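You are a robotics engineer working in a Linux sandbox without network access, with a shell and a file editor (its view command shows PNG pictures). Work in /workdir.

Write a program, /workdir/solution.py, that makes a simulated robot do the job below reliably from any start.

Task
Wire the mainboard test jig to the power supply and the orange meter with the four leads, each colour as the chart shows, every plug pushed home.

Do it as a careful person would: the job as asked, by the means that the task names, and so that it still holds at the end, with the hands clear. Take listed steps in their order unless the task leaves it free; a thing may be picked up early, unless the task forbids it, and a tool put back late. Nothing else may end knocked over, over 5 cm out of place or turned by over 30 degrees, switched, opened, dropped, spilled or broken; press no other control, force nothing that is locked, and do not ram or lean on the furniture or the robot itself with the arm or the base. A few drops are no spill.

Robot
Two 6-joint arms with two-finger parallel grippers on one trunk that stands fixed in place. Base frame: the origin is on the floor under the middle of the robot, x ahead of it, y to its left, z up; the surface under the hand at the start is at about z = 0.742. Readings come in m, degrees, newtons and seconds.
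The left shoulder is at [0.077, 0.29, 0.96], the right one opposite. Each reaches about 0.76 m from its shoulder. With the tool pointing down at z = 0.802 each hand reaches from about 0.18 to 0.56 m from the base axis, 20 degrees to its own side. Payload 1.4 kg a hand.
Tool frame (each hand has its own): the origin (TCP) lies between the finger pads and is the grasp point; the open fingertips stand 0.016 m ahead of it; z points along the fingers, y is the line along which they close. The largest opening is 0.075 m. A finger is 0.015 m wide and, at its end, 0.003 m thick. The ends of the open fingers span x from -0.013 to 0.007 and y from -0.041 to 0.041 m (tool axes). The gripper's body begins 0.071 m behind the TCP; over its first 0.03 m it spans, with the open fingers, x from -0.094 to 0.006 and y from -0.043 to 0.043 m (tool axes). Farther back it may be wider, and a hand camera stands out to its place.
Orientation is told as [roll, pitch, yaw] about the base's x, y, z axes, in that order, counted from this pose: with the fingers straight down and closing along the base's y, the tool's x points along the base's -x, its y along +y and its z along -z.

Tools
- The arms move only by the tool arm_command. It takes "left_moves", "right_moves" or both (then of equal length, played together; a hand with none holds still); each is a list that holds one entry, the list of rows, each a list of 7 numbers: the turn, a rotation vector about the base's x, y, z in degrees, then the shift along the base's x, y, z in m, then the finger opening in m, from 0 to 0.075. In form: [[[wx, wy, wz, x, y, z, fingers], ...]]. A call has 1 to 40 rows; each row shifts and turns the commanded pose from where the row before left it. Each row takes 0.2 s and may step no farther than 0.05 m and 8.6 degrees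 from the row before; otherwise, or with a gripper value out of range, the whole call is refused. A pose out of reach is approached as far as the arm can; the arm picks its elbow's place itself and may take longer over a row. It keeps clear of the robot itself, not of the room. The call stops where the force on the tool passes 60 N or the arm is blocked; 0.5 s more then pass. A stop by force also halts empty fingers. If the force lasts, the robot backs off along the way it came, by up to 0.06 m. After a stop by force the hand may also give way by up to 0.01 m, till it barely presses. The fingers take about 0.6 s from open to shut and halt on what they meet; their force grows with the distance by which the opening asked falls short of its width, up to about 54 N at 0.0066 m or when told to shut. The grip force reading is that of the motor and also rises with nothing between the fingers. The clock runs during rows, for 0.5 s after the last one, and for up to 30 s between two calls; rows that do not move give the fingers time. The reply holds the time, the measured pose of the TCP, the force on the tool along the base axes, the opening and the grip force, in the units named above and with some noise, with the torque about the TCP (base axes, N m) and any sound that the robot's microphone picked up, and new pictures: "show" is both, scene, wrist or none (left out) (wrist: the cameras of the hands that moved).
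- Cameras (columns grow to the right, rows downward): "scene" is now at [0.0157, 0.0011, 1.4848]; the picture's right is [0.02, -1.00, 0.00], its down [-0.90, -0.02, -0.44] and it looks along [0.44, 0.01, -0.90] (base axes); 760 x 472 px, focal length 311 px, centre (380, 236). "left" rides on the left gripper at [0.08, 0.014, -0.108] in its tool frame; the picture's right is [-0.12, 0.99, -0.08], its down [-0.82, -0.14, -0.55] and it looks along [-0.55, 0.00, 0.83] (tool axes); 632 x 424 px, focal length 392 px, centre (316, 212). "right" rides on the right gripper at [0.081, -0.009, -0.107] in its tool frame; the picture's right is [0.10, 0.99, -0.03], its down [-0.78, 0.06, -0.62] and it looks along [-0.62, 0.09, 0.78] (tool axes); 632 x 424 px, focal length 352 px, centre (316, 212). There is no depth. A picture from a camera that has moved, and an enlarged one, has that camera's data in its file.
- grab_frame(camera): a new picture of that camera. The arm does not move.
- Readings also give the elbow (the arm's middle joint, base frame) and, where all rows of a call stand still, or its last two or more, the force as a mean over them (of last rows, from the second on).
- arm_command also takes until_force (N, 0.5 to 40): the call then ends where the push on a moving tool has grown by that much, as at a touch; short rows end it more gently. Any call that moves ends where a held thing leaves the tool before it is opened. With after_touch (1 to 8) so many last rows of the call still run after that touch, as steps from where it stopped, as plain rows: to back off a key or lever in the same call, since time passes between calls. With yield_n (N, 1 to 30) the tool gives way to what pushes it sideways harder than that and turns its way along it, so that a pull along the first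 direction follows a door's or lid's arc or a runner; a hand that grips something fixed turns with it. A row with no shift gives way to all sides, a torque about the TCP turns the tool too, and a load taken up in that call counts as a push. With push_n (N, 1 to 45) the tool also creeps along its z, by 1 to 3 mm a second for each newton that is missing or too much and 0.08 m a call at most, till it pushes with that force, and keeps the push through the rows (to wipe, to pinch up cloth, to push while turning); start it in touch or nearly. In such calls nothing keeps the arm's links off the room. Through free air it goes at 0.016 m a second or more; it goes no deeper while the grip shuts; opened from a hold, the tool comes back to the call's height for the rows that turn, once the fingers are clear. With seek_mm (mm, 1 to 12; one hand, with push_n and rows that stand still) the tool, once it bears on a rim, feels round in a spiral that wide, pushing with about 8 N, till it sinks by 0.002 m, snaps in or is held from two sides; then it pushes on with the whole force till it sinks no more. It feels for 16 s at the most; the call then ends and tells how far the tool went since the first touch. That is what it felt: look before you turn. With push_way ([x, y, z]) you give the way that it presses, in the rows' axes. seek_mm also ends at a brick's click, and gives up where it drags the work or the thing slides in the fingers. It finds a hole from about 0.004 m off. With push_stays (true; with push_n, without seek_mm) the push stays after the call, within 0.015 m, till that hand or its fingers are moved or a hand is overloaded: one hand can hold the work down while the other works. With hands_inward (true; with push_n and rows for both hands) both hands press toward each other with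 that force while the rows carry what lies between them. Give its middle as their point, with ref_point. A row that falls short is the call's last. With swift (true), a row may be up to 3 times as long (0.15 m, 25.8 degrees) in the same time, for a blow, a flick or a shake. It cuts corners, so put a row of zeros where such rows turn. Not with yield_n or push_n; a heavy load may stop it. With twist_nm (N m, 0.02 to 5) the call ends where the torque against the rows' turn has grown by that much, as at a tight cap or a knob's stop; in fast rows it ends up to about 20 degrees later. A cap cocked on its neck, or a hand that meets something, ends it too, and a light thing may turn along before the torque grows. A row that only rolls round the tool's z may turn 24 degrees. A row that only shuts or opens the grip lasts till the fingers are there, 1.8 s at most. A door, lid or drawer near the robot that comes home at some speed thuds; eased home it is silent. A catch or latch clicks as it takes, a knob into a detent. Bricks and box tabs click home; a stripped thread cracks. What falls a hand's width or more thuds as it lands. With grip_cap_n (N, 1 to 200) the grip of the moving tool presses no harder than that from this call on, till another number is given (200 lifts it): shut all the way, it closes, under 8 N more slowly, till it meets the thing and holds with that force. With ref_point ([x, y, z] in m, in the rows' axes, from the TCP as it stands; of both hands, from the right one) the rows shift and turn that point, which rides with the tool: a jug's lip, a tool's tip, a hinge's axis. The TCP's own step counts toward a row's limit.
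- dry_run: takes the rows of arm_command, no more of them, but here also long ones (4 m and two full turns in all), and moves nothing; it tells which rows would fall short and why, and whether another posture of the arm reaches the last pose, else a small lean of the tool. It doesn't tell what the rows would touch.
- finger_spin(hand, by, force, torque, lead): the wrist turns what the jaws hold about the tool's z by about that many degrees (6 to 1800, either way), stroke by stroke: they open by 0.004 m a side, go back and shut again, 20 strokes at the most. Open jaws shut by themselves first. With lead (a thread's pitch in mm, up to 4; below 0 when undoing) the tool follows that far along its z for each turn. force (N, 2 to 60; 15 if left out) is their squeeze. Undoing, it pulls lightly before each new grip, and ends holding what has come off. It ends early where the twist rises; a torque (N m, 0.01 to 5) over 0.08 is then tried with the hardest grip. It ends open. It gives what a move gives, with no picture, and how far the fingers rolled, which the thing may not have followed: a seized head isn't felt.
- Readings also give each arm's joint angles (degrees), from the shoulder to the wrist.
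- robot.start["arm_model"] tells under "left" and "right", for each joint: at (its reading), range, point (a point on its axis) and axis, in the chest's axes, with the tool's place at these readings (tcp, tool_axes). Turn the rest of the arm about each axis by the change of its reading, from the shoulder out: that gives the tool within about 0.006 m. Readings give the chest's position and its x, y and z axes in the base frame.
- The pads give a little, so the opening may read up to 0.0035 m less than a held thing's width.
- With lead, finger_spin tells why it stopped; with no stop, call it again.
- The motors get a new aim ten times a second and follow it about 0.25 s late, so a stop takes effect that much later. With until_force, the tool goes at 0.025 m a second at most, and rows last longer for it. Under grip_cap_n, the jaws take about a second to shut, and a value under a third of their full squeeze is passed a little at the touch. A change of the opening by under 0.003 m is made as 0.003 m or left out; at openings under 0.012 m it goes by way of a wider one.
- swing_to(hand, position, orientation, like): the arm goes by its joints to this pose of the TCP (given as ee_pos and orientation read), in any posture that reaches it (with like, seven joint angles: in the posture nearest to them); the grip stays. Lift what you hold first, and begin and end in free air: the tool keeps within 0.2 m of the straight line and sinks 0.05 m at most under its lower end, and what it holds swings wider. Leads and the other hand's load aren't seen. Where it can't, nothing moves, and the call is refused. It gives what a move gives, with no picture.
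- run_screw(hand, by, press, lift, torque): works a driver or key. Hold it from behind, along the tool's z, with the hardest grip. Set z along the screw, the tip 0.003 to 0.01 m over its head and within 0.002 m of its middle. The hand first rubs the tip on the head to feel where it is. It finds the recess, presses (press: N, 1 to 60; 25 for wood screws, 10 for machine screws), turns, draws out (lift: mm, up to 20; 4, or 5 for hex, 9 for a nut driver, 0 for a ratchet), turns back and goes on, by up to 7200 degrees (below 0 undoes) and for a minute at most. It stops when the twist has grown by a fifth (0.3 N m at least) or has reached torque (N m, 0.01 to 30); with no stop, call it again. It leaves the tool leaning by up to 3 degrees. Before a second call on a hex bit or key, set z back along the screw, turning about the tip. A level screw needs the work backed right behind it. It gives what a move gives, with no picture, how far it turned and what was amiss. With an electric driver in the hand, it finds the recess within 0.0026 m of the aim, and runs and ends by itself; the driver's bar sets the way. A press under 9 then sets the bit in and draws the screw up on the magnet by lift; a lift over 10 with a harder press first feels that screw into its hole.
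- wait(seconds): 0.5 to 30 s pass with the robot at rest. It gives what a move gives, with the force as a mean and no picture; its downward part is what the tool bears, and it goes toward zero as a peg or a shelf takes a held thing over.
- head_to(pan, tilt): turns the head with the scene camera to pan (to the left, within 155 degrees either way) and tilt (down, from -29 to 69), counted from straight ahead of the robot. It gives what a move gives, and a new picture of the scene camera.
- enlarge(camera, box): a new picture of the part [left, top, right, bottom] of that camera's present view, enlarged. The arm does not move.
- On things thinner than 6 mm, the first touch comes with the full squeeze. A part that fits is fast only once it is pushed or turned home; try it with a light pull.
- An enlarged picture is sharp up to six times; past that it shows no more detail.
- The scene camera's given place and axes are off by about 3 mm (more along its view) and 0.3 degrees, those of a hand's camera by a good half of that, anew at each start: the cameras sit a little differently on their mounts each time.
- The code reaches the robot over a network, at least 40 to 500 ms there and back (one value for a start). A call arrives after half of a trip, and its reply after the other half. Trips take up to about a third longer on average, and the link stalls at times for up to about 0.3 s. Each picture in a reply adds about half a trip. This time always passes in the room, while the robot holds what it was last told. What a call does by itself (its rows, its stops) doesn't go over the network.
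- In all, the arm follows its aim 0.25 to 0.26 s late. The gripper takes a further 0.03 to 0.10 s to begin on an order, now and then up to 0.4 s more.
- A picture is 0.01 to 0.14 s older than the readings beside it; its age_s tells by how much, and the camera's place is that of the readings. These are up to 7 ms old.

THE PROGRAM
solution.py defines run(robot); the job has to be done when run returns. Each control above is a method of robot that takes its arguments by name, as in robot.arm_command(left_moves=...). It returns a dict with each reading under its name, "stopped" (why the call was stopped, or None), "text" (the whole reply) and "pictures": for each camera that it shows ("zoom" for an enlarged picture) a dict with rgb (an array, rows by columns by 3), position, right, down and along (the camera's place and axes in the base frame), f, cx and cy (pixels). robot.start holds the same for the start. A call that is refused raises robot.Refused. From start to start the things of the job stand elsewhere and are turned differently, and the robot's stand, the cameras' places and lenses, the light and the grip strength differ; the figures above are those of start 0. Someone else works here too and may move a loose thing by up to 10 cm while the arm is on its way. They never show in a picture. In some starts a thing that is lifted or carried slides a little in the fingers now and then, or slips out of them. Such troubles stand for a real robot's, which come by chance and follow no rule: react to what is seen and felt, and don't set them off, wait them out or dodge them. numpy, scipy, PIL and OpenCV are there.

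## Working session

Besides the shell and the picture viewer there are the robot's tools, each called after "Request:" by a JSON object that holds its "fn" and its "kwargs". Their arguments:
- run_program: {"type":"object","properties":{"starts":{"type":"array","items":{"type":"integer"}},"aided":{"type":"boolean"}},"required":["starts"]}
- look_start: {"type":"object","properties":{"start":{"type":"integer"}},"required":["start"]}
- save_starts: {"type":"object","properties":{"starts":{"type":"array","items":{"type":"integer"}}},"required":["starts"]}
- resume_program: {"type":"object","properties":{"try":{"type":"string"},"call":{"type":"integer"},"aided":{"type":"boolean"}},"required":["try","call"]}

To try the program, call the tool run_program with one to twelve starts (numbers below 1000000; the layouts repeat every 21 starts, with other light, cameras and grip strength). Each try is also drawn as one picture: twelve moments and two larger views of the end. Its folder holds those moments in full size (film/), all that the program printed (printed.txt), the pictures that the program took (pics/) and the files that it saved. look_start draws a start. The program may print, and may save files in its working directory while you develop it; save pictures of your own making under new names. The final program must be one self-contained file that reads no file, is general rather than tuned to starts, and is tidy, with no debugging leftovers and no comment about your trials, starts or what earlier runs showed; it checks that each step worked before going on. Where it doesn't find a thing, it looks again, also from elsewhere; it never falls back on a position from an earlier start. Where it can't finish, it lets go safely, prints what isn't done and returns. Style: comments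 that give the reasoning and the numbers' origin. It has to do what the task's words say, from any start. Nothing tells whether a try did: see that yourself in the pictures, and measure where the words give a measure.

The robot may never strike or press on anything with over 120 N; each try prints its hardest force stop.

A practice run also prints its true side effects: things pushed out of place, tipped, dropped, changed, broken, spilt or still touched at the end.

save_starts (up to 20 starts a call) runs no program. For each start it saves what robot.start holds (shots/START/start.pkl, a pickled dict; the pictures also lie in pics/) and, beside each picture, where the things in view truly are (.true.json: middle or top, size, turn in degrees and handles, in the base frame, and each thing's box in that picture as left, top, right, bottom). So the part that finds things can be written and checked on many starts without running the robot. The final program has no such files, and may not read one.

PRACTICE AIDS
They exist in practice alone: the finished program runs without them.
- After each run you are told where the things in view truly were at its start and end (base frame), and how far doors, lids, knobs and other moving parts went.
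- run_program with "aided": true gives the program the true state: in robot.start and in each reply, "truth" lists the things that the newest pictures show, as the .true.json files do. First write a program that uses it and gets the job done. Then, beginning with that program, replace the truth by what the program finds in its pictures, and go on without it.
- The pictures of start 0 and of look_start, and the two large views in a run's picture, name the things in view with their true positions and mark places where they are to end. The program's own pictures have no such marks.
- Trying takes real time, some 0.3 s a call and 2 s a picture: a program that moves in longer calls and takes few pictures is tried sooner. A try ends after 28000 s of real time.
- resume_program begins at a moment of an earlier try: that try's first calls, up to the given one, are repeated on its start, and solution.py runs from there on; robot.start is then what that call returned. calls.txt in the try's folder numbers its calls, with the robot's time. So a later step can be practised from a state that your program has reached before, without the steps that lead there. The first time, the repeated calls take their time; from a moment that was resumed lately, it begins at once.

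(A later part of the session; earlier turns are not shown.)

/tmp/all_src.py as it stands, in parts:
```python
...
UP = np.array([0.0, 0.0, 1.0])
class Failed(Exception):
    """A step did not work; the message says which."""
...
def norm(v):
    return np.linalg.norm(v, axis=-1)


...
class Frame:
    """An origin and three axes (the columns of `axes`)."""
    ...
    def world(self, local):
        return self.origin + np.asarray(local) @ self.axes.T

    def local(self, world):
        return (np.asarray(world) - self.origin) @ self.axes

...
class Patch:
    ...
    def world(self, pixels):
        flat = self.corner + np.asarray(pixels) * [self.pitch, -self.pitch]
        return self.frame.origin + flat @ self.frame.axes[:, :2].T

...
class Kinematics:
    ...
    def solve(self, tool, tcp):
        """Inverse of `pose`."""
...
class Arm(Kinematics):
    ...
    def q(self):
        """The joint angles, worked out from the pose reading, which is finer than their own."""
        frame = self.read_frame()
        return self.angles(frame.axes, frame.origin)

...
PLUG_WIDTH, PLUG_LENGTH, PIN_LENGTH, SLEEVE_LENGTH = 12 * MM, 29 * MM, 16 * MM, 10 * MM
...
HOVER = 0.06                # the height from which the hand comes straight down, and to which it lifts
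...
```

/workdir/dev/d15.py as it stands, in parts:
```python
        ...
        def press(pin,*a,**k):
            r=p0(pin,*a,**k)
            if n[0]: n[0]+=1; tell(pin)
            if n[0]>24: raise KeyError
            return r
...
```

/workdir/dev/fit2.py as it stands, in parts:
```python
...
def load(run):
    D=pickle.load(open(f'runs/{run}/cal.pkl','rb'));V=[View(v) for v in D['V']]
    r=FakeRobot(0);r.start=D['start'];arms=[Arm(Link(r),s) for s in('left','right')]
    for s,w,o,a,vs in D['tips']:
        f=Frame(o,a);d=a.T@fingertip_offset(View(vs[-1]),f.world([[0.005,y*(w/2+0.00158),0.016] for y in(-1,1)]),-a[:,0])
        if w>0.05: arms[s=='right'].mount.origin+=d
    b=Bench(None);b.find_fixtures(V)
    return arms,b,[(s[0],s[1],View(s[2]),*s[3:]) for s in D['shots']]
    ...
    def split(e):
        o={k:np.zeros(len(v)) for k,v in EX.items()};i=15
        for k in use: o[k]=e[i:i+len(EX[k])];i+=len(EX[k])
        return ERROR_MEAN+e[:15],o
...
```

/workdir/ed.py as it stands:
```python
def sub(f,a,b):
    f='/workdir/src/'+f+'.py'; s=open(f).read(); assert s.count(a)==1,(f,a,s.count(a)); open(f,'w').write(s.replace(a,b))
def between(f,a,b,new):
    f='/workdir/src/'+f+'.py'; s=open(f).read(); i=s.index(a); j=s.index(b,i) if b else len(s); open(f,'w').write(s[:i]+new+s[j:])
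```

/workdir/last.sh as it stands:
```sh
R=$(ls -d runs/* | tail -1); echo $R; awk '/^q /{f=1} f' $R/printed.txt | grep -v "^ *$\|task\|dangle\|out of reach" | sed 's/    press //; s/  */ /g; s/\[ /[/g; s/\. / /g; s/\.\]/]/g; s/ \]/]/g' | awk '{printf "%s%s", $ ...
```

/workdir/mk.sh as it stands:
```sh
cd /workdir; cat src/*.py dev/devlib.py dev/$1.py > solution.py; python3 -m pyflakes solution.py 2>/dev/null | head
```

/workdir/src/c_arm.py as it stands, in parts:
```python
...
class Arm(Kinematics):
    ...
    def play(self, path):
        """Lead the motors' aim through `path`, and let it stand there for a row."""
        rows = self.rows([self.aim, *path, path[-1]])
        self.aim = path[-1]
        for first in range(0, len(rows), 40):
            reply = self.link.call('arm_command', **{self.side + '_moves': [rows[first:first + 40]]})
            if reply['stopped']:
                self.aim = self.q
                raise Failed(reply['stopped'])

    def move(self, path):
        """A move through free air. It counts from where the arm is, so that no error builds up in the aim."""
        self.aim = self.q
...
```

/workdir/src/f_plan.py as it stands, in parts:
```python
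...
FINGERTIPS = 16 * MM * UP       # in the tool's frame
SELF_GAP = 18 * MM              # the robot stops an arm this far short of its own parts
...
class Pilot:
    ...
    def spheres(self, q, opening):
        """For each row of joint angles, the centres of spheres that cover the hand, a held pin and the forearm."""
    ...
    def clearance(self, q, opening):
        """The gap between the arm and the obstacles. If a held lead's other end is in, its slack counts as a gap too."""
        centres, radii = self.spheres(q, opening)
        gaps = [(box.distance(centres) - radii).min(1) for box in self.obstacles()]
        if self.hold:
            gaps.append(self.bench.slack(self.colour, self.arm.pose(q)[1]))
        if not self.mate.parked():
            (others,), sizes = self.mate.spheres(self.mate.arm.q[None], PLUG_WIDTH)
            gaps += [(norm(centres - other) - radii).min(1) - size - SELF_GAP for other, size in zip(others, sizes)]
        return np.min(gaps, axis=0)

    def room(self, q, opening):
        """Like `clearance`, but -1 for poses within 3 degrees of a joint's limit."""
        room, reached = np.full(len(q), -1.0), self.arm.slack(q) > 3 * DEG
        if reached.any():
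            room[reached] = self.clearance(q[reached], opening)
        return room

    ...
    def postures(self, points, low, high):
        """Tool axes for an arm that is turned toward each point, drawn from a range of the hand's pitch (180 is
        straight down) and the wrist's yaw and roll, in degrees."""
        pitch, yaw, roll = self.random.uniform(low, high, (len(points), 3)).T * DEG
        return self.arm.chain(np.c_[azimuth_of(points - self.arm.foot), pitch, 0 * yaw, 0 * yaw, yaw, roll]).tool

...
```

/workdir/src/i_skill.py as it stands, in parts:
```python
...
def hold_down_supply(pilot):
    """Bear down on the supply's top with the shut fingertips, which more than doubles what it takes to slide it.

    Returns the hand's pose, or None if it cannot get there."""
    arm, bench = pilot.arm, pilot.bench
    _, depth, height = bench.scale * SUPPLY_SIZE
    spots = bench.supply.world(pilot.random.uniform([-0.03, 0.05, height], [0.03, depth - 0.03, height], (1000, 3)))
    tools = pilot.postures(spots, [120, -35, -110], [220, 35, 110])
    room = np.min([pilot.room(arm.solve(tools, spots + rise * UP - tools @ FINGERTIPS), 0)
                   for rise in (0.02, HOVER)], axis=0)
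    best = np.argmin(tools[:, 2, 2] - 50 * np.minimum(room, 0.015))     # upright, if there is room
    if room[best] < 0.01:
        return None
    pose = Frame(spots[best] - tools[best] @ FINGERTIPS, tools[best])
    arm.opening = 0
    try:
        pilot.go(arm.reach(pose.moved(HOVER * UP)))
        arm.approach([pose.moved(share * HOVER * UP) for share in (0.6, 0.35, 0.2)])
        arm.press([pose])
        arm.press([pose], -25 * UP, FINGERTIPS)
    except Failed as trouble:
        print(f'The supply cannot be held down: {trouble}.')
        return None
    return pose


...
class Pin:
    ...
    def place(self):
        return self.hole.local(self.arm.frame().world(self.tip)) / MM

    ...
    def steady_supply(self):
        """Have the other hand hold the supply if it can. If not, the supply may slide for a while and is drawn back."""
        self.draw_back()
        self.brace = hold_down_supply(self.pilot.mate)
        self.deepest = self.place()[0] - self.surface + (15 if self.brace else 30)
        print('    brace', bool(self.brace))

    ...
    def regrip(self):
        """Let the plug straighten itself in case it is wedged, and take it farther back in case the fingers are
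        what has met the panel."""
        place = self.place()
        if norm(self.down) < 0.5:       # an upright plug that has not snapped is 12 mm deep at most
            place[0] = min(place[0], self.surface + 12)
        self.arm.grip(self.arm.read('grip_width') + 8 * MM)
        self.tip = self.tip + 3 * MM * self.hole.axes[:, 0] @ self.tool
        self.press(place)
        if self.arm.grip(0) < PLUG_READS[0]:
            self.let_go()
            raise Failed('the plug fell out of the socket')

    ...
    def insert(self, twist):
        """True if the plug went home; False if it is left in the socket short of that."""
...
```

```bash
cd /workdir && grep -h "out of reach" runs/05[1-3]*/printed.txt | cut -c1-200 | head -20; grep -c "out of reach" runs/05[1-3]*/printed.txt | grep -v ":0"; python3 - <<'E'
import pickle
L=pickle.load(open('/workdir/runs/061_start72/log.pkl','rb'))
k=0
for i,(n,a,r) in enumerate(L):
    if 'out of reach' in r.get('text',''):
        k+=1
        if k==1: print([x for x in r.keys()])
        print(i,[l[:330] for l in r['text'].split('\n') if 'reach' in l or 'command' in l], r['stopped'])
E
```

```text
['right hand out of reach, approached as far as the arm can: row 3 (row 3: joint 4 at its end (1 is at the shoulder); short by 0.013 m and 0.0 degrees)']
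runs/051_start27/printed.txt:1
['stopped', 'text', 'time', 'left_ee_pos', 'left_orientation', 'left_wrist_force', 'left_wrist_torque', 'left_grip_width', 'left_grip_force', 'left_joint angles', 'left_elbow', 'right_ee_pos', 'right_orientation', 'right_wrist_force', 'right_wrist_torque', 'right_grip_width', 'right_grip_force', 'right_joint angles', 'right_elbow', 'right hand out of reach, approached as far as the arm can', "right joints allow a turn about the tool's z of", 'chest position', 'chest axes', 'head pan, tilt', 'truth', 'pictures']
71 ['right hand out of reach, approached as far as the arm can: row 3 (row 3: the arm would meet the other arm; short by 0.003 m and 6.0 degrees)'] None
73 ['right hand out of reach, approached as far as the arm can: row 1 (row 1: the arm would meet the other arm; short by 0.006 m and 6.0 degrees)'] None
75 ['right hand out of reach, approached as far as the arm can: row 1 (row 1: the arm would meet the other arm; short by 0.008 m and 6.0 degrees)'] None
77 ['right hand out of reach, approached as far as the arm can: row 1 (row 1: the arm would meet the other arm; short by 0.01 m and 7.0 degrees)'] None
79 ['right hand out of reach, approached as far as the arm can: row 1 (row 1: the arm would meet the other arm; short by 0.012 m and 7.0 degrees)'] None
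81 ['right hand out of reach, approached as far as the arm can: row 1 (row 1: the arm would meet the other arm; short by 0.007 m and 4.0 degrees)'] None
83 ['right hand out of reach, approached as far as the arm can: row 1 (row 1: the arm would meet the other arm; short by 0.009 m and 4.0 degrees)'] None
85 ['right hand out of reach, approached as far as the arm can: row 1 (row 1: the arm would meet the other arm; short by 0.012 m and 4.0 degrees)'] None
87 ['right hand out of reach, approached as far as the arm can: row 1 (row 1: the arm would meet the other arm; short by 0.014 m and 5.0 degrees)'] None
89 ['right hand out of reach, approached as far as the arm can: row 4 (row 4: the arm is stretched; short by 0.018 m and 3.0 degrees)', 'stopped in row 5 (right hand): the force on the tool passed its limit at 76 N (the readings are from after the stop); the commanded pose is now the measured one'] stopped in row 5 (right hand): the force on the tool passed its limit at 76 N (the readings are from after the stop); the commanded pose is now the measured one
92 ["left hand out of reach, approached as far as the arm can: row 1 (row 1: the arm can't take that pose from this posture; short by 0.0 m and 3.0 degrees)"] None
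```

```bash
cd /workdir && python3 - <<'E'
import sys; sys.path.insert(0,'/workdir')
from ed import *
sub('c_arm',"""                raise Failed(reply['stopped'])
""","""                raise Failed(reply['stopped'])
        if 'would meet the other arm' in reply['text']:
            raise Failed('the other arm is in the way')
""")
sub('f_plan',"""            (others,), sizes = self.mate.spheres(self.mate.arm.q[None], PLUG_WIDTH)
            gaps += [(norm(centres - other) - radii).min(1) - size - SELF_GAP for other, size in zip(others, sizes)]
        return np.min(gaps, axis=0)
""","""            gaps.append(self.gap_to_mate(centres, radii) - SELF_GAP)
        return np.min(gaps, axis=0)

    def gap_to_mate(self, centres, radii):
        (others,), sizes = self.mate.spheres(self.mate.arm.q[None], PLUG_WIDTH)
        return np.min([(norm(centres - other) - radii).min(1) - size for other, size in zip(others, sizes)], axis=0)
""")
between('i_skill',"    spots = bench.supply.world(pilot.random.uniform([-0.03, 0.05","    pose = Frame(spots[best]","""    spots = bench.supply.world(pilot.random.uniform([-0.03, 0.05, height], [0.03, depth - 0.02, height], (3000, 3)))
    tools = pilot.postures(spots, [120, -35, -110], [220, 35, 110])
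    low, high = [arm.solve(tools, spots + rise * UP - tools @ FINGERTIPS) for rise in (0.015, HOVER)]
    # The robot keeps the arms' aims apart, and that of a pushing hand lies up to 0.05 m beyond it.
    gap = pilot.gap_to_mate(*pilot.spheres(low, 0)) - 0.05
    gap[np.minimum(pilot.room(low, 0), pilot.room(high, 0)) < 0.01] = -1
    best = np.argmin(tools[:, 2, 2] - 20 * np.minimum(gap, 0.05))       # upright, if there is room
    print('    gap', gap[best], tools[best, 2, 2], np.degrees(low[best]).round(), bench.supply.local(spots[best]))
    if gap[best] < 0:
        return None
""")
E
bash mk.sh d15
```

```text
(no output)
```

Request:
{"fn": "resume_program", "kwargs": {"try": "053_start72", "call": 345, "aided": true}}

```text
start 72: the program ran to its end; ended at 826 s after 96 calls; force stops 0; side effects: rig black lead b is still touched; picture: runs/062_start72/film.png
truly, at the start (base frame, m): red patch lead middle [0.444, 0.022, 0.742]; red banana plug middle [0.469, 0.252, 0.745], turned -15.0 degrees; red banana plug middle [0.381, -0.178, 0.745], turned -74.0 degrees; yellow patch lead middle [0.379, -0.215, 0.742]; yellow banana plug middle [0.401, 0.019, 0.745], turned -5.0 degrees; yellow banana plug middle [0.36, -0.45, 0.745], turned -5.0 degrees; black patch lead middle [0.327, 0.059, 0.743]; black banana plug middle [0.396, 0.271, 0.745], turned -30.0 degrees; black banana plug middle [0.339, -0.169, 0.745], turned 0.0 degrees; blue patch lead middle [0.292, -0.138, 0.742]; blue banana plug middle [0.347, 0.068, 0.745], turned 14.0 degrees; blue banana plug middle [0.259, -0.359, 0.745], turned -18.0 degrees; orange meter middle [0.461, -0.387, 0.757], turned -104.0 degrees; small power supply middle [0.592, 0.193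, 0.8], turned -97.0 degrees
truly, at the end (base frame, m): red patch lead middle [0.506, 0.055, 0.775]; red banana plug middle [0.515, -0.001, 0.775], turned 64.0 degrees; red banana plug middle [0.434, 0.239, 0.745], turned 54.0 degrees; yellow patch lead middle [0.324, -0.237, 0.777]; yellow banana plug middle [0.467, -0.189, 0.774], turned 28.0 degrees; yellow banana plug middle [0.253, -0.406, 0.745], turned -145.0 degrees; black patch lead middle [0.473, 0.071, 0.765]; black banana plug middle [0.502, -0.055, 0.774], turned 59.0 degrees; black banana plug middle [0.541, 0.235, 0.771], turned 78.0 degrees; blue patch lead middle [0.354, -0.206, 0.787]; blue banana plug middle [0.311, -0.387, 0.745], turned -158.0 degrees; small power supply middle [0.604, 0.19, 0.8], turned -100.0 degrees
truly, parts that move: door lever turns from 0 (shut) to 40 (open) degrees: -0 at the start, -0 to -0 on the way, -0 at the end
```

```bash
cd /workdir && bash last.sh | cut -c1-250 | tail -n +8
```

```text
[25.6 2.6 -0.5] 5.1 5.6 [28.9 2 1.3] [-3 -3 -3] || TRUE plug [-33 -75 -29] yaw 1.0 tilt 91 hand [-26 -69 -30] 2 1 sup [0.604, 0.193] -99.0 w 0.0102 0.2
[28.8 -0.1 1.4] 1.5 0 [28.9 -1.1 1.2] [-3 -1 -3] || TRUE plug [-34 -75 -29] yaw 2.0 tilt 90 hand [-29 -69 -28] 2 0 sup [0.604, 0.193] -99.0 w 0.0102 1.1
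 gap 0.003316274695080876 -0.9115022378892339 [3 52 45 67 21 -82] [-0.023 0.0699 0.119] ||  brace True || q [52 79 34 11 26 64] bias [-0 0.1 -0.3 0.5 -0.6 -0.6] || TRUE plug [-34 -75 -29] yaw 2.0 tilt 90 hand [-29 -69 -28] 2 0 sup [0.604, 0.193] -99.
 rolls -10.0 30.0 || [28.7 -1.1 1.6] 5 2 [31.3 0.5 0.9] [-10 1 -6] || TRUE plug [-34 -74 -29] yaw 1.0 tilt 91 hand [-28 -66 -29] 1 1 sup [0.604, 0.193] -99.0 w 0.0102 32.8
[31.3 -0.7 2.1] 5.3 2 [34.5 -0.2 1.9] [-10 0 -6] || TRUE plug [-33 -74 -29] yaw 2.0 tilt 91 hand [-26 -65 -29] 2 0 sup [0.606, 0.194] -100.0 w 0.0102 31.8
[34.5 -0.5 2.2] 5.2 2 [36.8 -0.2 2.3] [-7 -5 -3] || TRUE plug [-33 -73 -29] yaw 2.0 tilt 91 hand [-27 -64 -29] 2 0 sup [0.607, 0.194] -100.0 w 0.0102 30.7
[36.8 -0.3 2.4] 5.3 2 [38.5 -0 2.9] [-9 -5 -3] || TRUE plug [-32 -73 -29] yaw 2.0 tilt 91 hand [-25 -65 -30] 3 0 sup [0.609, 0.194] -101.0 w 0.0102 31.6
[38.5 0 2.8] 5.7 2 [40.6 -0.8 3.5] [-7 -6 0] || TRUE plug [-33 -74 -29] yaw 2.0 tilt 91 hand [-26 -65 -30] 3 0 sup [0.611, 0.194] -101.0 w 0.0102 31.6
[40.6 -0 2.7] 6 2 [41.5 -0.5 3.9] [-8 -3 -3] || TRUE plug [-33 -74 -29] yaw 2.0 tilt 91 hand [-26 -64 -30] 3 -1 sup [0.611, 0.194] -101.0 w 0.0102 31.7
[41.5 0.3 3.1] 6.9 2 [44.6 -1.6 3.7] [-5 -7 5] || TRUE plug [-33 -72 -29] yaw 1.0 tilt 91 hand [-27 -62 -29] 3 -1 sup [0.612, 0.194] -101.0 w 0.0102 31.6
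 [423] heard snap stopped None || [44.6 -0.3 2.5] 6.8 2 [46.4 -0.3 2.6] [-4 -6 3] || TRUE plug [-33 -71 -29] yaw 0.0 tilt 92 hand [-25 -61 -29] 3 -1 sup [0.613, 0.194] -101.0 w 0.0102 30.7
[45.2 -1 4] 1.5 0 [44.4 -0.6 4] [-12 3 -13] || TRUE plug [-33 -71 -29] yaw 0.0 tilt 91 hand [-26 -63 -30] 3 -1 sup [0.613, 0.194] -101.0 w 0.0102 30.4
[44.7 -0.8 3.6] -0 3 [43.9 -3.8 3.4] [-8 6 -6] || TRUE plug [-33 -71 -29] yaw 0.0 tilt 92 hand [-28 -64 -27] 3 0 sup [0.614, 0.194] -101.0 w 0.0102 -1.3
[36.7 -0.8 3.6] -0 3 [37.4 -5.4 3.7] [5 -2 9] || TRUE plug [-33 -70 -30] yaw -2.0 tilt 92 hand [-32 -68 -27] 2 0 sup [0.612, 0.193] -99.0 w 0.0102 -1.0
[28.7 -0.8 3.6] -0 3 [32.7 -4.7 2.5] [7 -2 9] || TRUE plug [-33 -71 -30] yaw -3.0 tilt 92 hand [-32 -70 -26] 2 0 sup [0.609, 0.192] -99.0 w 0.0102 -1.1
[20.7 -0.8 3.6] -0 3 [26.5 -3.7 1.8] [6 0 5] || TRUE plug [-33 -70 -30] yaw -3.0 tilt 92 hand [-33 -70 -27] 1 0 sup [0.603, 0.191] -99.0 w 0.0102 -1.7
q [52 78 34 9 27 65] bias [-0 0.1 -0.3 0.5 -0.6 -0.6] || TRUE plug [-33 -70 -30] yaw -3.0 tilt 92 hand [-33 -70 -27] 1 0 sup [0.603, 0.191] -99.0 w 0.0102 -1.7
[26.5 -3.7 1.8] 6 6 [33 4.5 0.9] [-4 -7 -4] || TRUE plug [-33 -71 -30] yaw -3.0 tilt 92 hand [-27 -64 -32] 1 0 sup [0.603, 0.19] -100.0 w 0.0102 -1.5
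q [52 79 33 11 28 65] bias [-0 0.1 -0.3 0.5 -0.6 -0.6] || TRUE plug [-33 -71 -30] yaw -3.0 tilt 92 hand [-27 -64 -32] 1 0 sup [0.603, 0.19] -100.0 w 0.0102 -1.5
[33 4.5 0.9] 1.5 1.5 [33.8 2.1 1.2] [-4 -5 -3] || TRUE plug [-33 -70 -29] yaw -2.0 tilt 92 hand [-28 -65 -30] 2 0 sup [0.604, 0.19] -100.0 w 0.0102 -0.7
ion.py", line 1890, in press ||  if n[0]>24: raise KeyError ||  ^^^^^^^^^^^^^^ || KeyError || 
```

```bash
cd /workdir && python3 - <<'E'
import sys; sys.path.insert(0,'/workdir')
from ed import *
sub('i_skill',"""    # The robot keeps the arms' aims apart, and that of a pushing hand lies up to 0.05 m beyond it.
    gap = pilot.gap_to_mate(*pilot.spheres(low, 0)) - 0.05
""","""    # The robot keeps the arms' aims apart, and that of a pushing hand lies about 0.04 m beyond it.
    gap = pilot.gap_to_mate(*pilot.spheres(low, 0)) - 0.04
""")
sub('i_skill',"20 * np.minimum(gap, 0.05))","20 * np.minimum(gap, 0.06))")
sub('i_skill',"arm.press([pose], -25 * UP, FINGERTIPS)","arm.press([pose], bench.supply.axes @ [0, -5, -25], FINGERTIPS)")
sub('i_skill',"self.surface + (15 if self.brace else 30)","self.surface + 25")
sub('i_skill',"""            place[0] = min(place[0], self.surface + 12)
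""","""            place[0] = min(place[0], self.surface + 12)
        self.deepest = max(self.deepest, place[0] - self.surface + 7)
""")
E
sed -i "s#^RESUME=.*#RESUME=None#; s/^STEPS=.*/STEPS=40/" dev/d6.py; bash mk.sh d6; rm -rf old/src_063; cp -r src old/src_063
```

```text
(no output)
```

Request:
{"fn": "run_program", "kwargs": {"starts": [84,85,107,87,88,89,90,91,92,93,94,72]}}

```text
start 84: the program ran to its end; ended at 1866 s after 853 calls; force stops 3, the hardest at 87 N; side effects: none; picture: runs/063_start84/film.png
truly, at the start (base frame, m): red patch lead middle [0.353, 0.105, 0.746]; red banana plug middle [0.37, 0.33, 0.748], turned -30.0 degrees; red banana plug middle [0.406, -0.122, 0.748], turned 11.0 degrees; yellow patch lead middle [0.353, -0.128, 0.746]; yellow banana plug middle [0.399, 0.092, 0.748], turned -15.0 degrees; yellow banana plug middle [0.398, -0.344, 0.748], turned -2.0 degrees; black patch lead middle [0.28, 0.0, 0.746]; black banana plug middle [0.247, 0.223, 0.748], turned 17.0 degrees; black banana plug middle [0.23, -0.222, 0.748], turned -9.0 degrees; blue patch lead middle [0.266, -0.128, 0.745]; blue banana plug middle [0.234, 0.092, 0.748], turned 33.0 degrees; blue banana plug middle [0.318, -0.336, 0.748], turned 34.0 degrees; small power supply middle [0.447, 0.247, 0.806], turned -87.0 degrees; orange meter middle [0.504, -0.289, 0.76], turned -86.0 degrees
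truly, at the end (base frame, m): red patch lead middle [0.337, 0.12, 0.775]; red banana plug middle [0.404, 0.217, 0.775], turned 92.0 degrees; red banana plug middle [0.435, 0.1, 0.78], turned -45.0 degrees; yellow patch lead middle [0.508, -0.19, 0.807]; yellow banana plug middle [0.452, -0.318, 0.782], turned 106.0 degrees; yellow banana plug middle [0.448, -0.104, 0.779], turned -70.0 degrees; black patch lead middle [0.365, 0.124, 0.77]; black banana plug middle [0.439, 0.042, 0.778], turned 60.0 degrees; black banana plug middle [0.401, 0.287, 0.775], turned 93.0 degrees; blue patch lead middle [0.509, -0.172, 0.808]; blue banana plug middle [0.444, -0.046, 0.78], turned 114.0 degrees; blue banana plug middle [0.45, -0.292, 0.783], turned -86.0 degrees

start 85: the program ran to its end; ended at 1153 s after 691 calls; force stops 0; side effects: none; picture: runs/063_start85/film.png
truly, at the start (base frame, m): red patch lead middle [0.391, 0.231, 0.745]; red banana plug middle [0.345, 0.438, 0.748], turned 45.0 degrees; red banana plug middle [0.425, 0.009, 0.748], turned 23.0 degrees; yellow patch lead middle [0.36, 0.015, 0.745]; yellow banana plug middle [0.28, 0.216, 0.748], turned 37.0 degrees; yellow banana plug middle [0.344, -0.211, 0.748], turned -28.0 degrees; black patch lead middle [0.262, 0.137, 0.747]; black banana plug middle [0.279, 0.35, 0.749], turned 22.0 degrees; black banana plug middle [0.326, -0.071, 0.748], turned 33.0 degrees; blue patch lead middle [0.356, 0.082, 0.746]; blue banana plug middle [0.281, 0.301, 0.748], turned 19.0 degrees; blue banana plug middle [0.475, -0.118, 0.748], turned 30.0 degrees; small power supply middle [0.508, 0.439, 0.804], turned -102.0 degrees; orange meter middle [0.566, -0.149, 0.76], turned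 -82.0 degrees
truly, at the end (base frame, m): red patch lead middle [0.364, 0.316, 0.78]; red banana plug middle [0.432, 0.42, 0.775], turned 79.0 degrees; red banana plug middle [0.468, 0.23, 0.778], turned -34.0 degrees; yellow patch lead middle [0.469, -0.042, 0.794]; yellow banana plug middle [0.518, -0.181, 0.781], turned 126.0 degrees; yellow banana plug middle [0.496, 0.035, 0.778], turned -57.0 degrees; black patch lead middle [0.401, 0.326, 0.794]; black banana plug middle [0.445, 0.487, 0.775], turned 78.0 degrees; black banana plug middle [0.476, 0.174, 0.778], turned -35.0 degrees; blue patch lead middle [0.478, -0.011, 0.791]; blue banana plug middle [0.514, -0.156, 0.782], turned -65.0 degrees; blue banana plug middle [0.488, 0.09, 0.778], turned 127.0 degrees

start 107: the program ran to its end; ended at 1063 s after 627 calls; force stops 0; side effects: none; picture: runs/063_start107/film.png
truly, at the start (base frame, m): red patch lead middle [0.396, 0.169, 0.735]; red banana plug middle [0.358, 0.404, 0.738], turned 9.0 degrees; red banana plug middle [0.434, -0.065, 0.738], turned 9.0 degrees; yellow patch lead middle [0.344, 0.104, 0.738]; yellow banana plug middle [0.285, 0.32, 0.738], turned 16.0 degrees; yellow banana plug middle [0.368, -0.125, 0.738], turned 14.0 degrees; black patch lead middle [0.365, 0.324, 0.736]; black banana plug middle [0.369, 0.556, 0.738], turned -13.0 degrees; black banana plug middle [0.378, 0.09, 0.738], turned -5.0 degrees; blue patch lead middle [0.337, 0.013, 0.735]; blue banana plug middle [0.252, 0.217, 0.738], turned 12.0 degrees; blue banana plug middle [0.34, -0.206, 0.738], turned -6.0 degrees; small power supply middle [0.512, 0.42, 0.796], turned -103.0 degrees; orange meter middle [0.587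, -0.147, 0.751], turned -83.0 degrees
truly, at the end (base frame, m): red patch lead middle [0.377, 0.302, 0.774]; red banana plug middle [0.491, 0.236, 0.769], turned 138.0 degrees; red banana plug middle [0.431, 0.404, 0.766], turned -103.0 degrees; yellow patch lead middle [0.502, -0.044, 0.775]; yellow banana plug middle [0.537, -0.181, 0.774], turned 114.0 degrees; yellow banana plug middle [0.518, 0.032, 0.77], turned -58.0 degrees; black patch lead middle [0.424, 0.328, 0.782]; black banana plug middle [0.449, 0.472, 0.766], turned -104.0 degrees; black banana plug middle [0.499, 0.178, 0.77], turned -101.0 degrees; blue patch lead middle [0.49, -0.003, 0.783]; blue banana plug middle [0.533, -0.155, 0.773], turned 102.0 degrees; blue banana plug middle [0.51, 0.09, 0.769], turned -53.0 degrees

start 87: the program ran to its end; ended at 2241 s after 1350 calls; force stops 0; side effects: none; picture: runs/063_start87/film.png
truly, at the start (base frame, m): red patch lead middle [0.358, -0.004, 0.744]; red banana plug middle [0.313, 0.218, 0.745], turned -14.0 degrees; red banana plug middle [0.418, -0.229, 0.745], turned 6.0 degrees; yellow patch lead middle [0.369, -0.036, 0.744]; yellow banana plug middle [0.421, 0.18, 0.745], turned -42.0 degrees; yellow banana plug middle [0.336, -0.261, 0.745], turned -12.0 degrees; black patch lead middle [0.364, 0.175, 0.742]; black banana plug middle [0.392, 0.41, 0.745], turned -7.0 degrees; black banana plug middle [0.336, -0.059, 0.745], turned -7.0 degrees; blue patch lead middle [0.368, -0.175, 0.744]; blue banana plug middle [0.349, 0.058, 0.749], turned 13.0 degrees; blue banana plug middle [0.366, -0.411, 0.745], turned 0.0 degrees; small power supply middle [0.543, 0.281, 0.8], turned -132.0 degrees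; orange meter middle [0.532, -0.305, 0.757], turned -92.0 degrees
truly, at the end (base frame, m): red patch lead middle [0.431, 0.213, 0.768]; red banana plug middle [0.468, 0.304, 0.771], turned -132.0 degrees; red banana plug middle [0.501, 0.086, 0.774], turned -52.0 degrees; yellow patch lead middle [0.418, -0.172, 0.77]; yellow banana plug middle [0.436, -0.304, 0.75], turned 77.0 degrees; yellow banana plug middle [0.494, -0.112, 0.775], turned -73.0 degrees; black patch lead middle [0.458, 0.201, 0.78]; black banana plug middle [0.499, 0.029, 0.774], turned 135.0 degrees; black banana plug middle [0.513, 0.354, 0.771], turned 47.0 degrees; blue patch lead middle [0.468, -0.219, 0.794]; blue banana plug middle [0.496, -0.056, 0.774], turned -65.0 degrees; door lever middle [0.132, 0.645, 1.02], turned to -0.0 degrees (shut 0.0, open 40.0)
truly, parts that move: door lever turns from 0 (shut) to 40 (open) degrees: -0 at the start, -0 to -0 on the way, -0 at the end

start 88: the program ran to its end; ended at 1661 s after 969 calls; force stops 1, the hardest at 61 N; side effects: none; picture: runs/063_start88/film.png
truly, at the start (base frame, m): red patch lead middle [0.396, -0.115, 0.75]; red banana plug middle [0.44, 0.108, 0.752], turned -4.0 degrees; red banana plug middle [0.353, -0.307, 0.752], turned 51.0 degrees; yellow patch lead middle [0.37, -0.177, 0.75]; yellow banana plug middle [0.397, 0.029, 0.753], turned 7.0 degrees; yellow banana plug middle [0.352, -0.387, 0.752], turned 38.0 degrees; black patch lead middle [0.36, 0.047, 0.749]; black banana plug middle [0.398, 0.273, 0.752], turned -2.0 degrees; black banana plug middle [0.276, -0.168, 0.752], turned -13.0 degrees; blue patch lead middle [0.312, -0.202, 0.749]; blue banana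 plug middle [0.381, 0.023, 0.752], turned -21.0 degrees; blue banana plug middle [0.29, -0.434, 0.752], turned 7.0 degrees; orange meter middle [0.474, -0.433, 0.764], turned -100.0 degrees; small power supply middle [0.564, 0.124, 0.808], turned -73.0 degrees
truly, at the end (base frame, m): red patch lead middle [0.428, -0.052, 0.783]; red banana plug middle [0.505, 0.07, 0.779], turned 107.0 degrees; red banana plug middle [0.497, -0.042, 0.782], turned -62.0 degrees; yellow patch lead middle [0.461, -0.388, 0.805]; yellow banana plug middle [0.419, -0.45, 0.785], turned -106.0 degrees; yellow banana plug middle [0.463, -0.237, 0.782], turned -131.0 degrees; black patch lead middle [0.414, -0.014, 0.775]; black banana plug middle [0.486, 0.136, 0.779], turned 107.0 degrees; blue patch lead middle [0.44, -0.315, 0.802]; blue banana plug middle [0.423, -0.425, 0.785], turned 147.0 degrees; blue banana plug middle [0.473, -0.182, 0.783], turned -77.0 degrees; door lever middle [0.208, 0.562, 1.027], turned to -0.0 degrees (shut 0.0, open 40.0)
truly, parts that move: door lever turns from 0 (shut) to 40 (open) degrees: -0 at the start, -0 to -0 on the way, -0 at the end

start 89: the program ran to its end; ended at 1677 s after 877 calls; force stops 2, the hardest at 65 N; side effects: none; picture: runs/063_start89/film.png
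truly, at the start (base frame, m): red patch lead middle [0.395, 0.058, 0.75]; red banana plug middle [0.406, 0.291, 0.751], turned 3.0 degrees; red banana plug middle [0.398, -0.17, 0.756], turned 15.0 degrees; yellow patch lead middle [0.4, -0.018, 0.75]; yellow banana plug middle [0.394, 0.209, 0.751], turned 15.0 degrees; yellow banana plug middle [0.404, -0.249, 0.751], turned 2.0 degrees; black patch lead middle [0.387, 0.133, 0.749]; black banana plug middle [0.34, 0.363, 0.751], turned 10.0 degrees; black banana plug middle [0.435, -0.096, 0.751], turned 13.0 degrees; blue patch lead middle [0.4, -0.094, 0.75]; blue banana plug middle [0.372, 0.136, 0.751], turned 0.0 degrees; blue banana plug middle [0.441, -0.323, 0.751], turned 1.0 degrees; small power supply middle [0.536, 0.316, 0.806], turned -73.0 degrees; orange meter middle [0.537, -0.218, 0.763], turned -92.0 degrees
truly, at the end (base frame, m): red patch lead middle [0.486, 0.244, 0.854]; red banana plug middle [0.47, 0.264, 0.777], turned 105.0 degrees; red banana plug middle [0.507, 0.171, 0.78], turned -141.0 degrees; yellow patch lead middle [0.47, -0.095, 0.795]; yellow banana plug middle [0.484, -0.241, 0.784], turned 117.0 degrees; yellow banana plug middle [0.501, -0.024, 0.78], turned -63.0 degrees; black patch lead middle [0.42, 0.173, 0.775]; black banana plug middle [0.505, 0.115, 0.78], turned 72.0 degrees; black banana plug middle [0.456, 0.329, 0.777], turned -76.0 degrees; blue patch lead middle [0.466, -0.061, 0.792]; blue banana plug middle [0.502, 0.032, 0.78], turned 122.0 degrees; blue banana plug middle [0.485, -0.216, 0.784], turned -72.0 degrees

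start 90: the program ran to its end; ended at 1090 s after 644 calls; force stops 0; side effects: none; picture: runs/063_start90/film.png
truly, at the start (base frame, m): red patch lead middle [0.385, 0.296, 0.734]; red banana plug middle [0.329, 0.527, 0.737], turned 15.0 degrees; red banana plug middle [0.453, 0.068, 0.737], turned 15.0 degrees; yellow patch lead middle [0.431, 0.022, 0.734]; yellow banana plug middle [0.331, 0.19, 0.737], turned 40.0 degrees; yellow banana plug middle [0.479, -0.167, 0.737], turned -7.0 degrees; black patch lead middle [0.317, 0.156, 0.735]; black banana plug middle [0.326, 0.349, 0.737], turned 47.0 degrees; black banana plug middle [0.337, -0.052, 0.737], turned 33.0 degrees; blue patch lead middle [0.358, 0.008, 0.735]; blue banana plug middle [0.26, 0.209, 0.737], turned -7.0 degrees; blue banana plug middle [0.515, -0.167, 0.738], turned 36.0 degrees; small power supply middle [0.502, 0.457, 0.796], turned -105.0 degrees
truly, at the end (base frame, m): red patch lead middle [0.36, 0.355, 0.773]; red banana plug middle [0.419, 0.442, 0.765], turned -106.0 degrees; red banana plug middle [0.477, 0.279, 0.768], turned -29.0 degrees; yellow patch lead middle [0.601, -0.027, 0.797]; yellow banana plug middle [0.522, 0.075, 0.768], turned 122.0 degrees; yellow banana plug middle [0.559, -0.135, 0.773], turned -65.0 degrees; black patch lead middle [0.402, 0.366, 0.787]; black banana plug middle [0.439, 0.511, 0.765], turned 75.0 degrees; black banana plug middle [0.49, 0.22, 0.769], turned -30.0 degrees; blue patch lead middle [0.585, 0.002, 0.798]; blue banana plug middle [0.509, 0.133, 0.769], turned 63.0 degrees; blue banana plug middle [0.554, -0.108, 0.773], turned -62.0 degrees

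start 91: the program ran to its end; ended at 1056 s after 620 calls; force stops 0; side effects: none; picture: runs/063_start91/film.png
truly, at the start (base frame, m): red patch lead middle [0.46, -0.018, 0.747]; red banana plug middle [0.442, -0.255, 0.75], turned -4.0 degrees; yellow patch lead middle [0.438, -0.153, 0.749]; yellow banana plug middle [0.498, 0.063, 0.75], turned -36.0 degrees; yellow banana plug middle [0.434, -0.381, 0.749], turned 8.0 degrees; black patch lead middle [0.324, 0.026, 0.746]; black banana plug middle [0.416, 0.215, 0.749], turned -62.0 degrees; black banana plug middle [0.362, -0.197, 0.749], turned 12.0 degrees; blue patch lead middle [0.297, -0.244, 0.746]; blue banana plug middle [0.407, -0.048, 0.749], turned -63.0 degrees; blue banana plug middle [0.247, -0.463, 0.749], turned 10.0 degrees; orange meter middle [0.548, -0.388, 0.762], turned -98.0 degrees; small power supply middle [0.628, 0.147, 0.808], turned -76.0 degrees
truly, at the end (base frame, m): red patch lead middle [0.481, 0.002, 0.774]; red banana plug middle [0.558, 0.009, 0.781], turned 66.0 degrees; red banana plug middle [0.564, 0.094, 0.777], turned 104.0 degrees; yellow patch lead middle [0.499, -0.263, 0.803]; yellow banana plug middle [0.489, -0.407, 0.785], turned -15.0 degrees; yellow banana plug middle [0.528, -0.199, 0.781], turned -82.0 degrees; black patch lead middle [0.485, 0.009, 0.773]; black banana plug middle [0.549, -0.05, 0.781], turned 62.0 degrees; black banana plug middle [0.546, 0.163, 0.777], turned 105.0 degrees; blue patch lead middle [0.521, -0.262, 0.818]; blue banana plug middle [0.536, -0.139, 0.781], turned 34.0 degrees; blue banana plug middle [0.493, -0.381, 0.786], turned 86.0 degrees; door lever middle [0.254, 0.599, 1.024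], turned to -0.0 degrees (shut 0.0, open 40.0)
truly, parts that move: door lever turns from 0 (shut) to 40 (open) degrees: -0 at the start, -0 to -0 on the way, -0 at the end

start 92: the program ran to its end; ended at 1757 s after 904 calls; force stops 0; side effects: none; picture: runs/063_start92/film.png
truly, at the start (base frame, m): red patch lead middle [0.316, 0.126, 0.753]; red banana plug middle [0.254, 0.343, 0.755], turned -8.0 degrees; red banana plug middle [0.403, -0.088, 0.755], turned 37.0 degrees; yellow patch lead middle [0.399, 0.035, 0.753]; yellow banana plug middle [0.251, 0.215, 0.755], turned 33.0 degrees; yellow banana plug middle [0.486, -0.172, 0.755], turned 4.0 degrees; black patch lead middle [0.323, 0.134, 0.753]; black banana plug middle [0.187, 0.307, 0.755], turned 6.0 degrees; black banana plug middle [0.525, 0.018, 0.755], turned 70.0 degrees; blue patch lead middle [0.355, -0.118, 0.751]; blue banana plug middle [0.236, 0.081, 0.755], turned 37.0 degrees; blue banana plug middle [0.516, -0.248, 0.755], turned 92.0 degrees; small power supply middle [0.314, 0.451, 0.812], turned -43.0 degrees
truly, at the end (base frame, m): red patch lead middle [0.374, 0.343, 0.81]; red banana plug middle [0.372, 0.319, 0.755], turned 115.0 degrees; red banana plug middle [0.332, 0.354, 0.781], turned 152.0 degrees; yellow patch lead middle [0.563, 0.048, 0.813]; yellow banana plug middle [0.591, -0.096, 0.79], turned -40.0 degrees; yellow banana plug middle [0.49, 0.094, 0.785], turned -55.0 degrees; black patch lead middle [0.37, 0.307, 0.791]; black banana plug middle [0.416, 0.219, 0.785], turned 79.0 degrees; black banana plug middle [0.27, 0.387, 0.782], turned 152.0 degrees; blue patch lead middle [0.58, 0.059, 0.824]; blue banana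 plug middle [0.46, 0.144, 0.785], turned 129.0 degrees; blue banana plug middle [0.578, -0.073, 0.788], turned -59.0 degrees

start 93: the program ran to its end; ended at 1016 s after 594 calls; force stops 0; side effects: none; picture: runs/063_start93/film.png
truly, at the start (base frame, m): red patch lead middle [0.444, 0.029, 0.742]; red banana plug middle [0.469, 0.261, 0.745], turned -11.0 degrees; red banana plug middle [0.384, -0.175, 0.745], turned -67.0 degrees; yellow patch lead middle [0.38, -0.215, 0.742]; yellow banana plug middle [0.401, 0.019, 0.745], turned -5.0 degrees; yellow banana plug middle [0.36, -0.45, 0.745], turned -5.0 degrees; black patch lead middle [0.326, 0.059, 0.743]; black banana plug middle [0.396, 0.271, 0.745], turned -30.0 degrees; black banana plug middle [0.339, -0.169, 0.745], turned 1.0 degrees; blue patch lead middle [0.291, -0.139, 0.742]; blue banana plug middle [0.351, 0.074, 0.745], turned 6.0 degrees; blue banana plug middle [0.259, -0.363, 0.745], turned -14.0 degrees; orange meter middle [0.461, -0.387, 0.757], turned -104.0 degrees; small power supply middle [0.592, 0.193, 0.8], turned -97.0 degrees
truly, at the end (base frame, m): red patch lead middle [0.474, 0.062, 0.768]; red banana plug middle [0.515, -0.001, 0.774], turned 60.0 degrees; red banana plug middle [0.518, 0.171, 0.771], turned -98.0 degrees; yellow patch lead middle [0.376, -0.283, 0.855]; yellow banana plug middle [0.467, -0.189, 0.774], turned 28.0 degrees; yellow banana plug middle [0.405, -0.398, 0.778], turned -94.0 degrees; black patch lead middle [0.468, 0.068, 0.768]; black banana plug middle [0.502, -0.055, 0.775], turned 59.0 degrees; black banana plug middle [0.529, 0.237, 0.771], turned 82.0 degrees; blue patch lead middle [0.471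, -0.279, 0.814]; blue banana plug middle [0.481, -0.136, 0.774], turned 29.0 degrees; blue banana plug middle [0.411, -0.374, 0.778], turned 84.0 degrees; door lever middle [0.277, 0.626, 1.02], turned to -0.0 degrees (shut 0.0, open 40.0)
truly, parts that move: door lever turns from 0 (shut) to 40 (open) degrees: -0 at the start, -0 to -0 on the way, -0 at the end

start 94: the program ran to its end; ended at 1440 s after 755 calls; force stops 0; side effects: none; picture: runs/063_start94/film.png
truly, at the start (base frame, m): red patch lead middle [0.345, 0.049, 0.744]; red banana plug middle [0.323, 0.267, 0.747], turned 13.0 degrees; red banana plug middle [0.437, -0.141, 0.747], turned 49.0 degrees; yellow patch lead middle [0.365, -0.186, 0.744]; yellow banana plug middle [0.421, 0.023, 0.747], turned -8.0 degrees; yellow banana plug middle [0.437, -0.355, 0.747], turned 71.0 degrees; black patch lead middle [0.298, 0.125, 0.744]; black banana plug middle [0.271, 0.361, 0.747], turned 6.0 degrees; black banana plug middle [0.325, -0.111, 0.747], turned 6.0 degrees; blue patch lead middle [0.251, -0.095, 0.743]; blue banana plug middle [0.266, 0.131, 0.747], turned 10.0 degrees; blue banana plug middle [0.278, -0.304, 0.747], turned 42.0 degrees; small power supply middle [0.482, 0.319, 0.806], turned -27.0 degrees; orange meter middle [0.536, -0.269, 0.759], turned -85.0 degrees
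truly, at the end (base frame, m): red patch lead middle [0.433, 0.115, 0.776]; red banana plug middle [0.456, 0.12, 0.778], turned 72.0 degrees; red banana plug middle [0.48, 0.236, 0.775], turned -27.0 degrees; yellow patch lead middle [0.447, -0.184, 0.815]; yellow banana plug middle [0.483, -0.301, 0.782], turned -69.0 degrees; yellow banana plug middle [0.474, -0.088, 0.778], turned -133.0 degrees; black patch lead middle [0.403, 0.081, 0.775]; black banana plug middle [0.461, 0.06, 0.778], turned 64.0 degrees; black banana plug middle [0.416, 0.269, 0.775], turned 151.0 degrees; blue patch lead middle [0.526, -0.167, 0.83]; blue banana plug middle [0.469, -0.029, 0.778], turned 48.0 degrees; blue banana plug middle [0.481, -0.274, 0.782], turned -171.0 degrees

start 72: the program ran to its end; ended at 1317 s after 720 calls; force stops 0; side effects: none; picture: runs/063_start72/film.png
truly, at the start (base frame, m): red patch lead middle [0.444, 0.022, 0.742]; red banana plug middle [0.469, 0.252, 0.745], turned -15.0 degrees; red banana plug middle [0.381, -0.178, 0.745], turned -74.0 degrees; yellow patch lead middle [0.379, -0.215, 0.742]; yellow banana plug middle [0.401, 0.019, 0.745], turned -5.0 degrees; yellow banana plug middle [0.36, -0.45, 0.745], turned -5.0 degrees; black patch lead middle [0.327, 0.059, 0.743]; black banana plug middle [0.396, 0.271, 0.745], turned -30.0 degrees; black banana plug middle [0.339, -0.169, 0.745], turned 0.0 degrees; blue patch lead middle [0.292, -0.138, 0.742]; blue banana plug middle [0.347, 0.068, 0.745], turned 14.0 degrees; blue banana plug middle [0.259, -0.359, 0.745], turned -18.0 degrees; orange meter middle [0.461, -0.387, 0.757], turned -104.0 degrees; small power supply middle [0.592, 0.193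, 0.8], turned -97.0 degrees
truly, at the end (base frame, m): red patch lead middle [0.499, 0.047, 0.775]; red banana plug middle [0.515, -0.001, 0.776], turned 65.0 degrees; red banana plug middle [0.532, 0.162, 0.771], turned -96.0 degrees; yellow patch lead middle [0.395, -0.269, 0.792]; yellow banana plug middle [0.467, -0.189, 0.775], turned 27.0 degrees; yellow banana plug middle [0.405, -0.398, 0.778], turned 175.0 degrees; black patch lead middle [0.49, 0.071, 0.769]; black banana plug middle [0.502, -0.055, 0.775], turned 59.0 degrees; black banana plug middle [0.542, 0.229, 0.771], turned 80.0 degrees; blue patch lead middle [0.505, -0.272, 0.846]; blue banana plug middle [0.481, -0.136, 0.774], turned 108.0 degrees; blue banana plug middle [0.411, -0.374, 0.779], turned -97.0 degrees; door lever middle [0.277, 0.626, 1.02], turned to -0.0 degrees (shut 0.0, open 40.0)
truly, parts that move: door lever turns from 0 (shut) to 40 (open) degrees: -0 at the start, -0 to -0 on the way, -0 at the end
```

```bash
cd /workdir; for s in 84 85 107 87 88 89 90 91 92 93 94 72; do echo "== $s"; grep -v "^ *$" runs/063_start$s/printed.txt | grep -v "^  *press\|^   task\|^  dangle\|^  ring\|^  touch\|^  grip\|^    rolls\|^mount\|^cal\|KEPT\|heard snap stopped None\|^  stage\|^ *-\?[0-9]" | grep -v "^\(jig\|supply\|meter\) .* \(red\|black\|blue\|yellow\) \[" | cut -c1-170; done
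```

```text
== 84
    gap 0.06654367126328281 -0.9875311633610555 [  3.  30.  74.  75.   8. -66.] [-0.0072  0.067   0.1256]
    brace True
  [506] heard None stopped stopped in row 4 (right hand): the force on the tool passed its limit at 87 N (the readings are from after the stop); the commanded pose is now
Easing off: stopped in row 4 (right hand): the force on the tool passed its limit at 87 N (the readings are from after the stop); the commanded pose is now the measured o
  [512] heard None stopped stopped in row 3 (right hand): the force on the tool passed its limit at 60 N (the readings are from after the stop); the commanded pose is now
Easing off: stopped in row 3 (right hand): the force on the tool passed its limit at 60 N (the readings are from after the stop); the commanded pose is now the measured o
    gap 0.0711530045568319 -0.9949847386085819 [  0.  30.  72.  76.  -0. -85.] [-0.0102  0.0848  0.1256]
    brace True
  [527] heard None stopped stopped in row 4 (right hand): the force on the tool passed its limit at 60 N (the readings are from after the stop); the commanded pose is now
Easing off: stopped in row 4 (right hand): the force on the tool passed its limit at 60 N (the readings are from after the stop); the commanded pose is now the measured o
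supply +: the plug fell out of the socket.
    gap 0.03820146923267043 -0.703305352240037 [ 16.  36.  82.  43.  41. -74.] [-0.0287  0.1201  0.1256]
    brace True
All eight plugs are home.
== 85
  [178] heard thud stopped None
  wipe (array([0.4866, 0.0801, 0.772 ]), 3.0629017258905242)
All eight plugs are home.
== 107
All eight plugs are home.
== 87
  [114] heard thud stopped None
meter V: the pin did not meet the panel where it should, so the plug or the panel has shifted.
meter V: the pin did not meet the panel where it should, so the plug or the panel has shifted.
meter V: the pin did not meet the panel where it should, so the plug or the panel has shifted.
  [971] heard None stopped stopped in row 4 (right hand): the arm was blocked; the commanded pose is now the measured one
Easing off: stopped in row 4 (right hand): the arm was blocked; the commanded pose is now the measured one.
meter V: the plug fell out of the socket.
meter V: the fingers stayed 0.0 mm apart and did not get the yellow lead.
meter V: the plug fell out of the socket.
meter V: the fingers stayed 14.4 mm apart and did not get the yellow lead.
meter V: the fingers stayed 0.4 mm apart and did not get the yellow lead.
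UNSEEN ['meter COM']
meter V: the fingers stayed 14.4 mm apart and did not get the yellow lead.
  wipe (array([ 0.4761, -0.3308,  0.7808]), -2.0057576101684167)
UNSEEN ['meter COM']
Not done: the plug in meter COM was not seen at the end; meter V has no plug.
== 88
  [242] heard thud stopped None
supply -: it was not seen where it had been.
meter COM: the pin did not find the hole.
  [953] heard None stopped stopped in row 3 (right hand): the force on the tool passed its limit at 61 N (the readings are from after the stop); the commanded pose is now
Easing off: stopped in row 3 (right hand): the force on the tool passed its limit at 61 N (the readings are from after the stop); the commanded pose is now the measured o
All eight plugs are home.
== 89
supply +: the pin did not find the hole.
  [661] heard None stopped stopped in row 3 (left hand): the force on the tool passed its limit at 63 N (the readings are from after the stop); the commanded pose is now 
Easing off: stopped in row 3 (left hand): the force on the tool passed its limit at 63 N (the readings are from after the stop); the commanded pose is now the measured on
  [662] heard None stopped stopped in row 3 (left hand): the force on the tool passed its limit at 65 N (the readings are from after the stop); the commanded pose is now 
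Leaving the plug as it is: stopped in row 3 (left hand): the force on the tool passed its limit at 65 N (the readings are from after the stop); the commanded pose is now 
Not done: the plug in supply + was not heard to snap home.
== 90
All eight plugs are home.
== 91
All eight plugs are home.
== 92
jig 19 V: no free way was found for the left arm.
turning supply 14.0
turning supply 14.0
  [612] heard None stopped stopped in row 5 (left hand): the arm was blocked (forearm on something outside); the commanded pose is now the measured one
Easing off: stopped in row 5 (left hand): the arm was blocked (forearm on something outside); the commanded pose is now the measured one.
    gap -1.0 -0.9999515500773929 [ 67.  81.  -8. 104.  -1.   8.] [0.0207 0.1158 0.1243]
    brace False
  [620] heard pop, thud stopped None
UNSEEN ['jig 19 V']
  rake
UNSEEN ['jig 19 V']
  rake
UNSEEN ['jig 19 V']
    gap -1.0 -0.9999704820513448 [ 67.  80.  -8. 106.  -2.  69.] [-0.0032  0.0565  0.1243]
    brace False
UNSEEN ['jig 19 V']
UNSEEN ['jig 19 V']
UNSEEN ['jig 19 V']
UNSEEN ['jig 19 V']
Not done: the plug in jig 19 V was not seen at the end.
== 93
All eight plugs are home.
== 94
All eight plugs are home.
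== 72
    gap 0.06635861689081657 -0.8933810158232249 [   1.   46.   57.   52.   15. -102.] [-0.028   0.1001  0.1191]
    brace True
All eight plugs are home.
```

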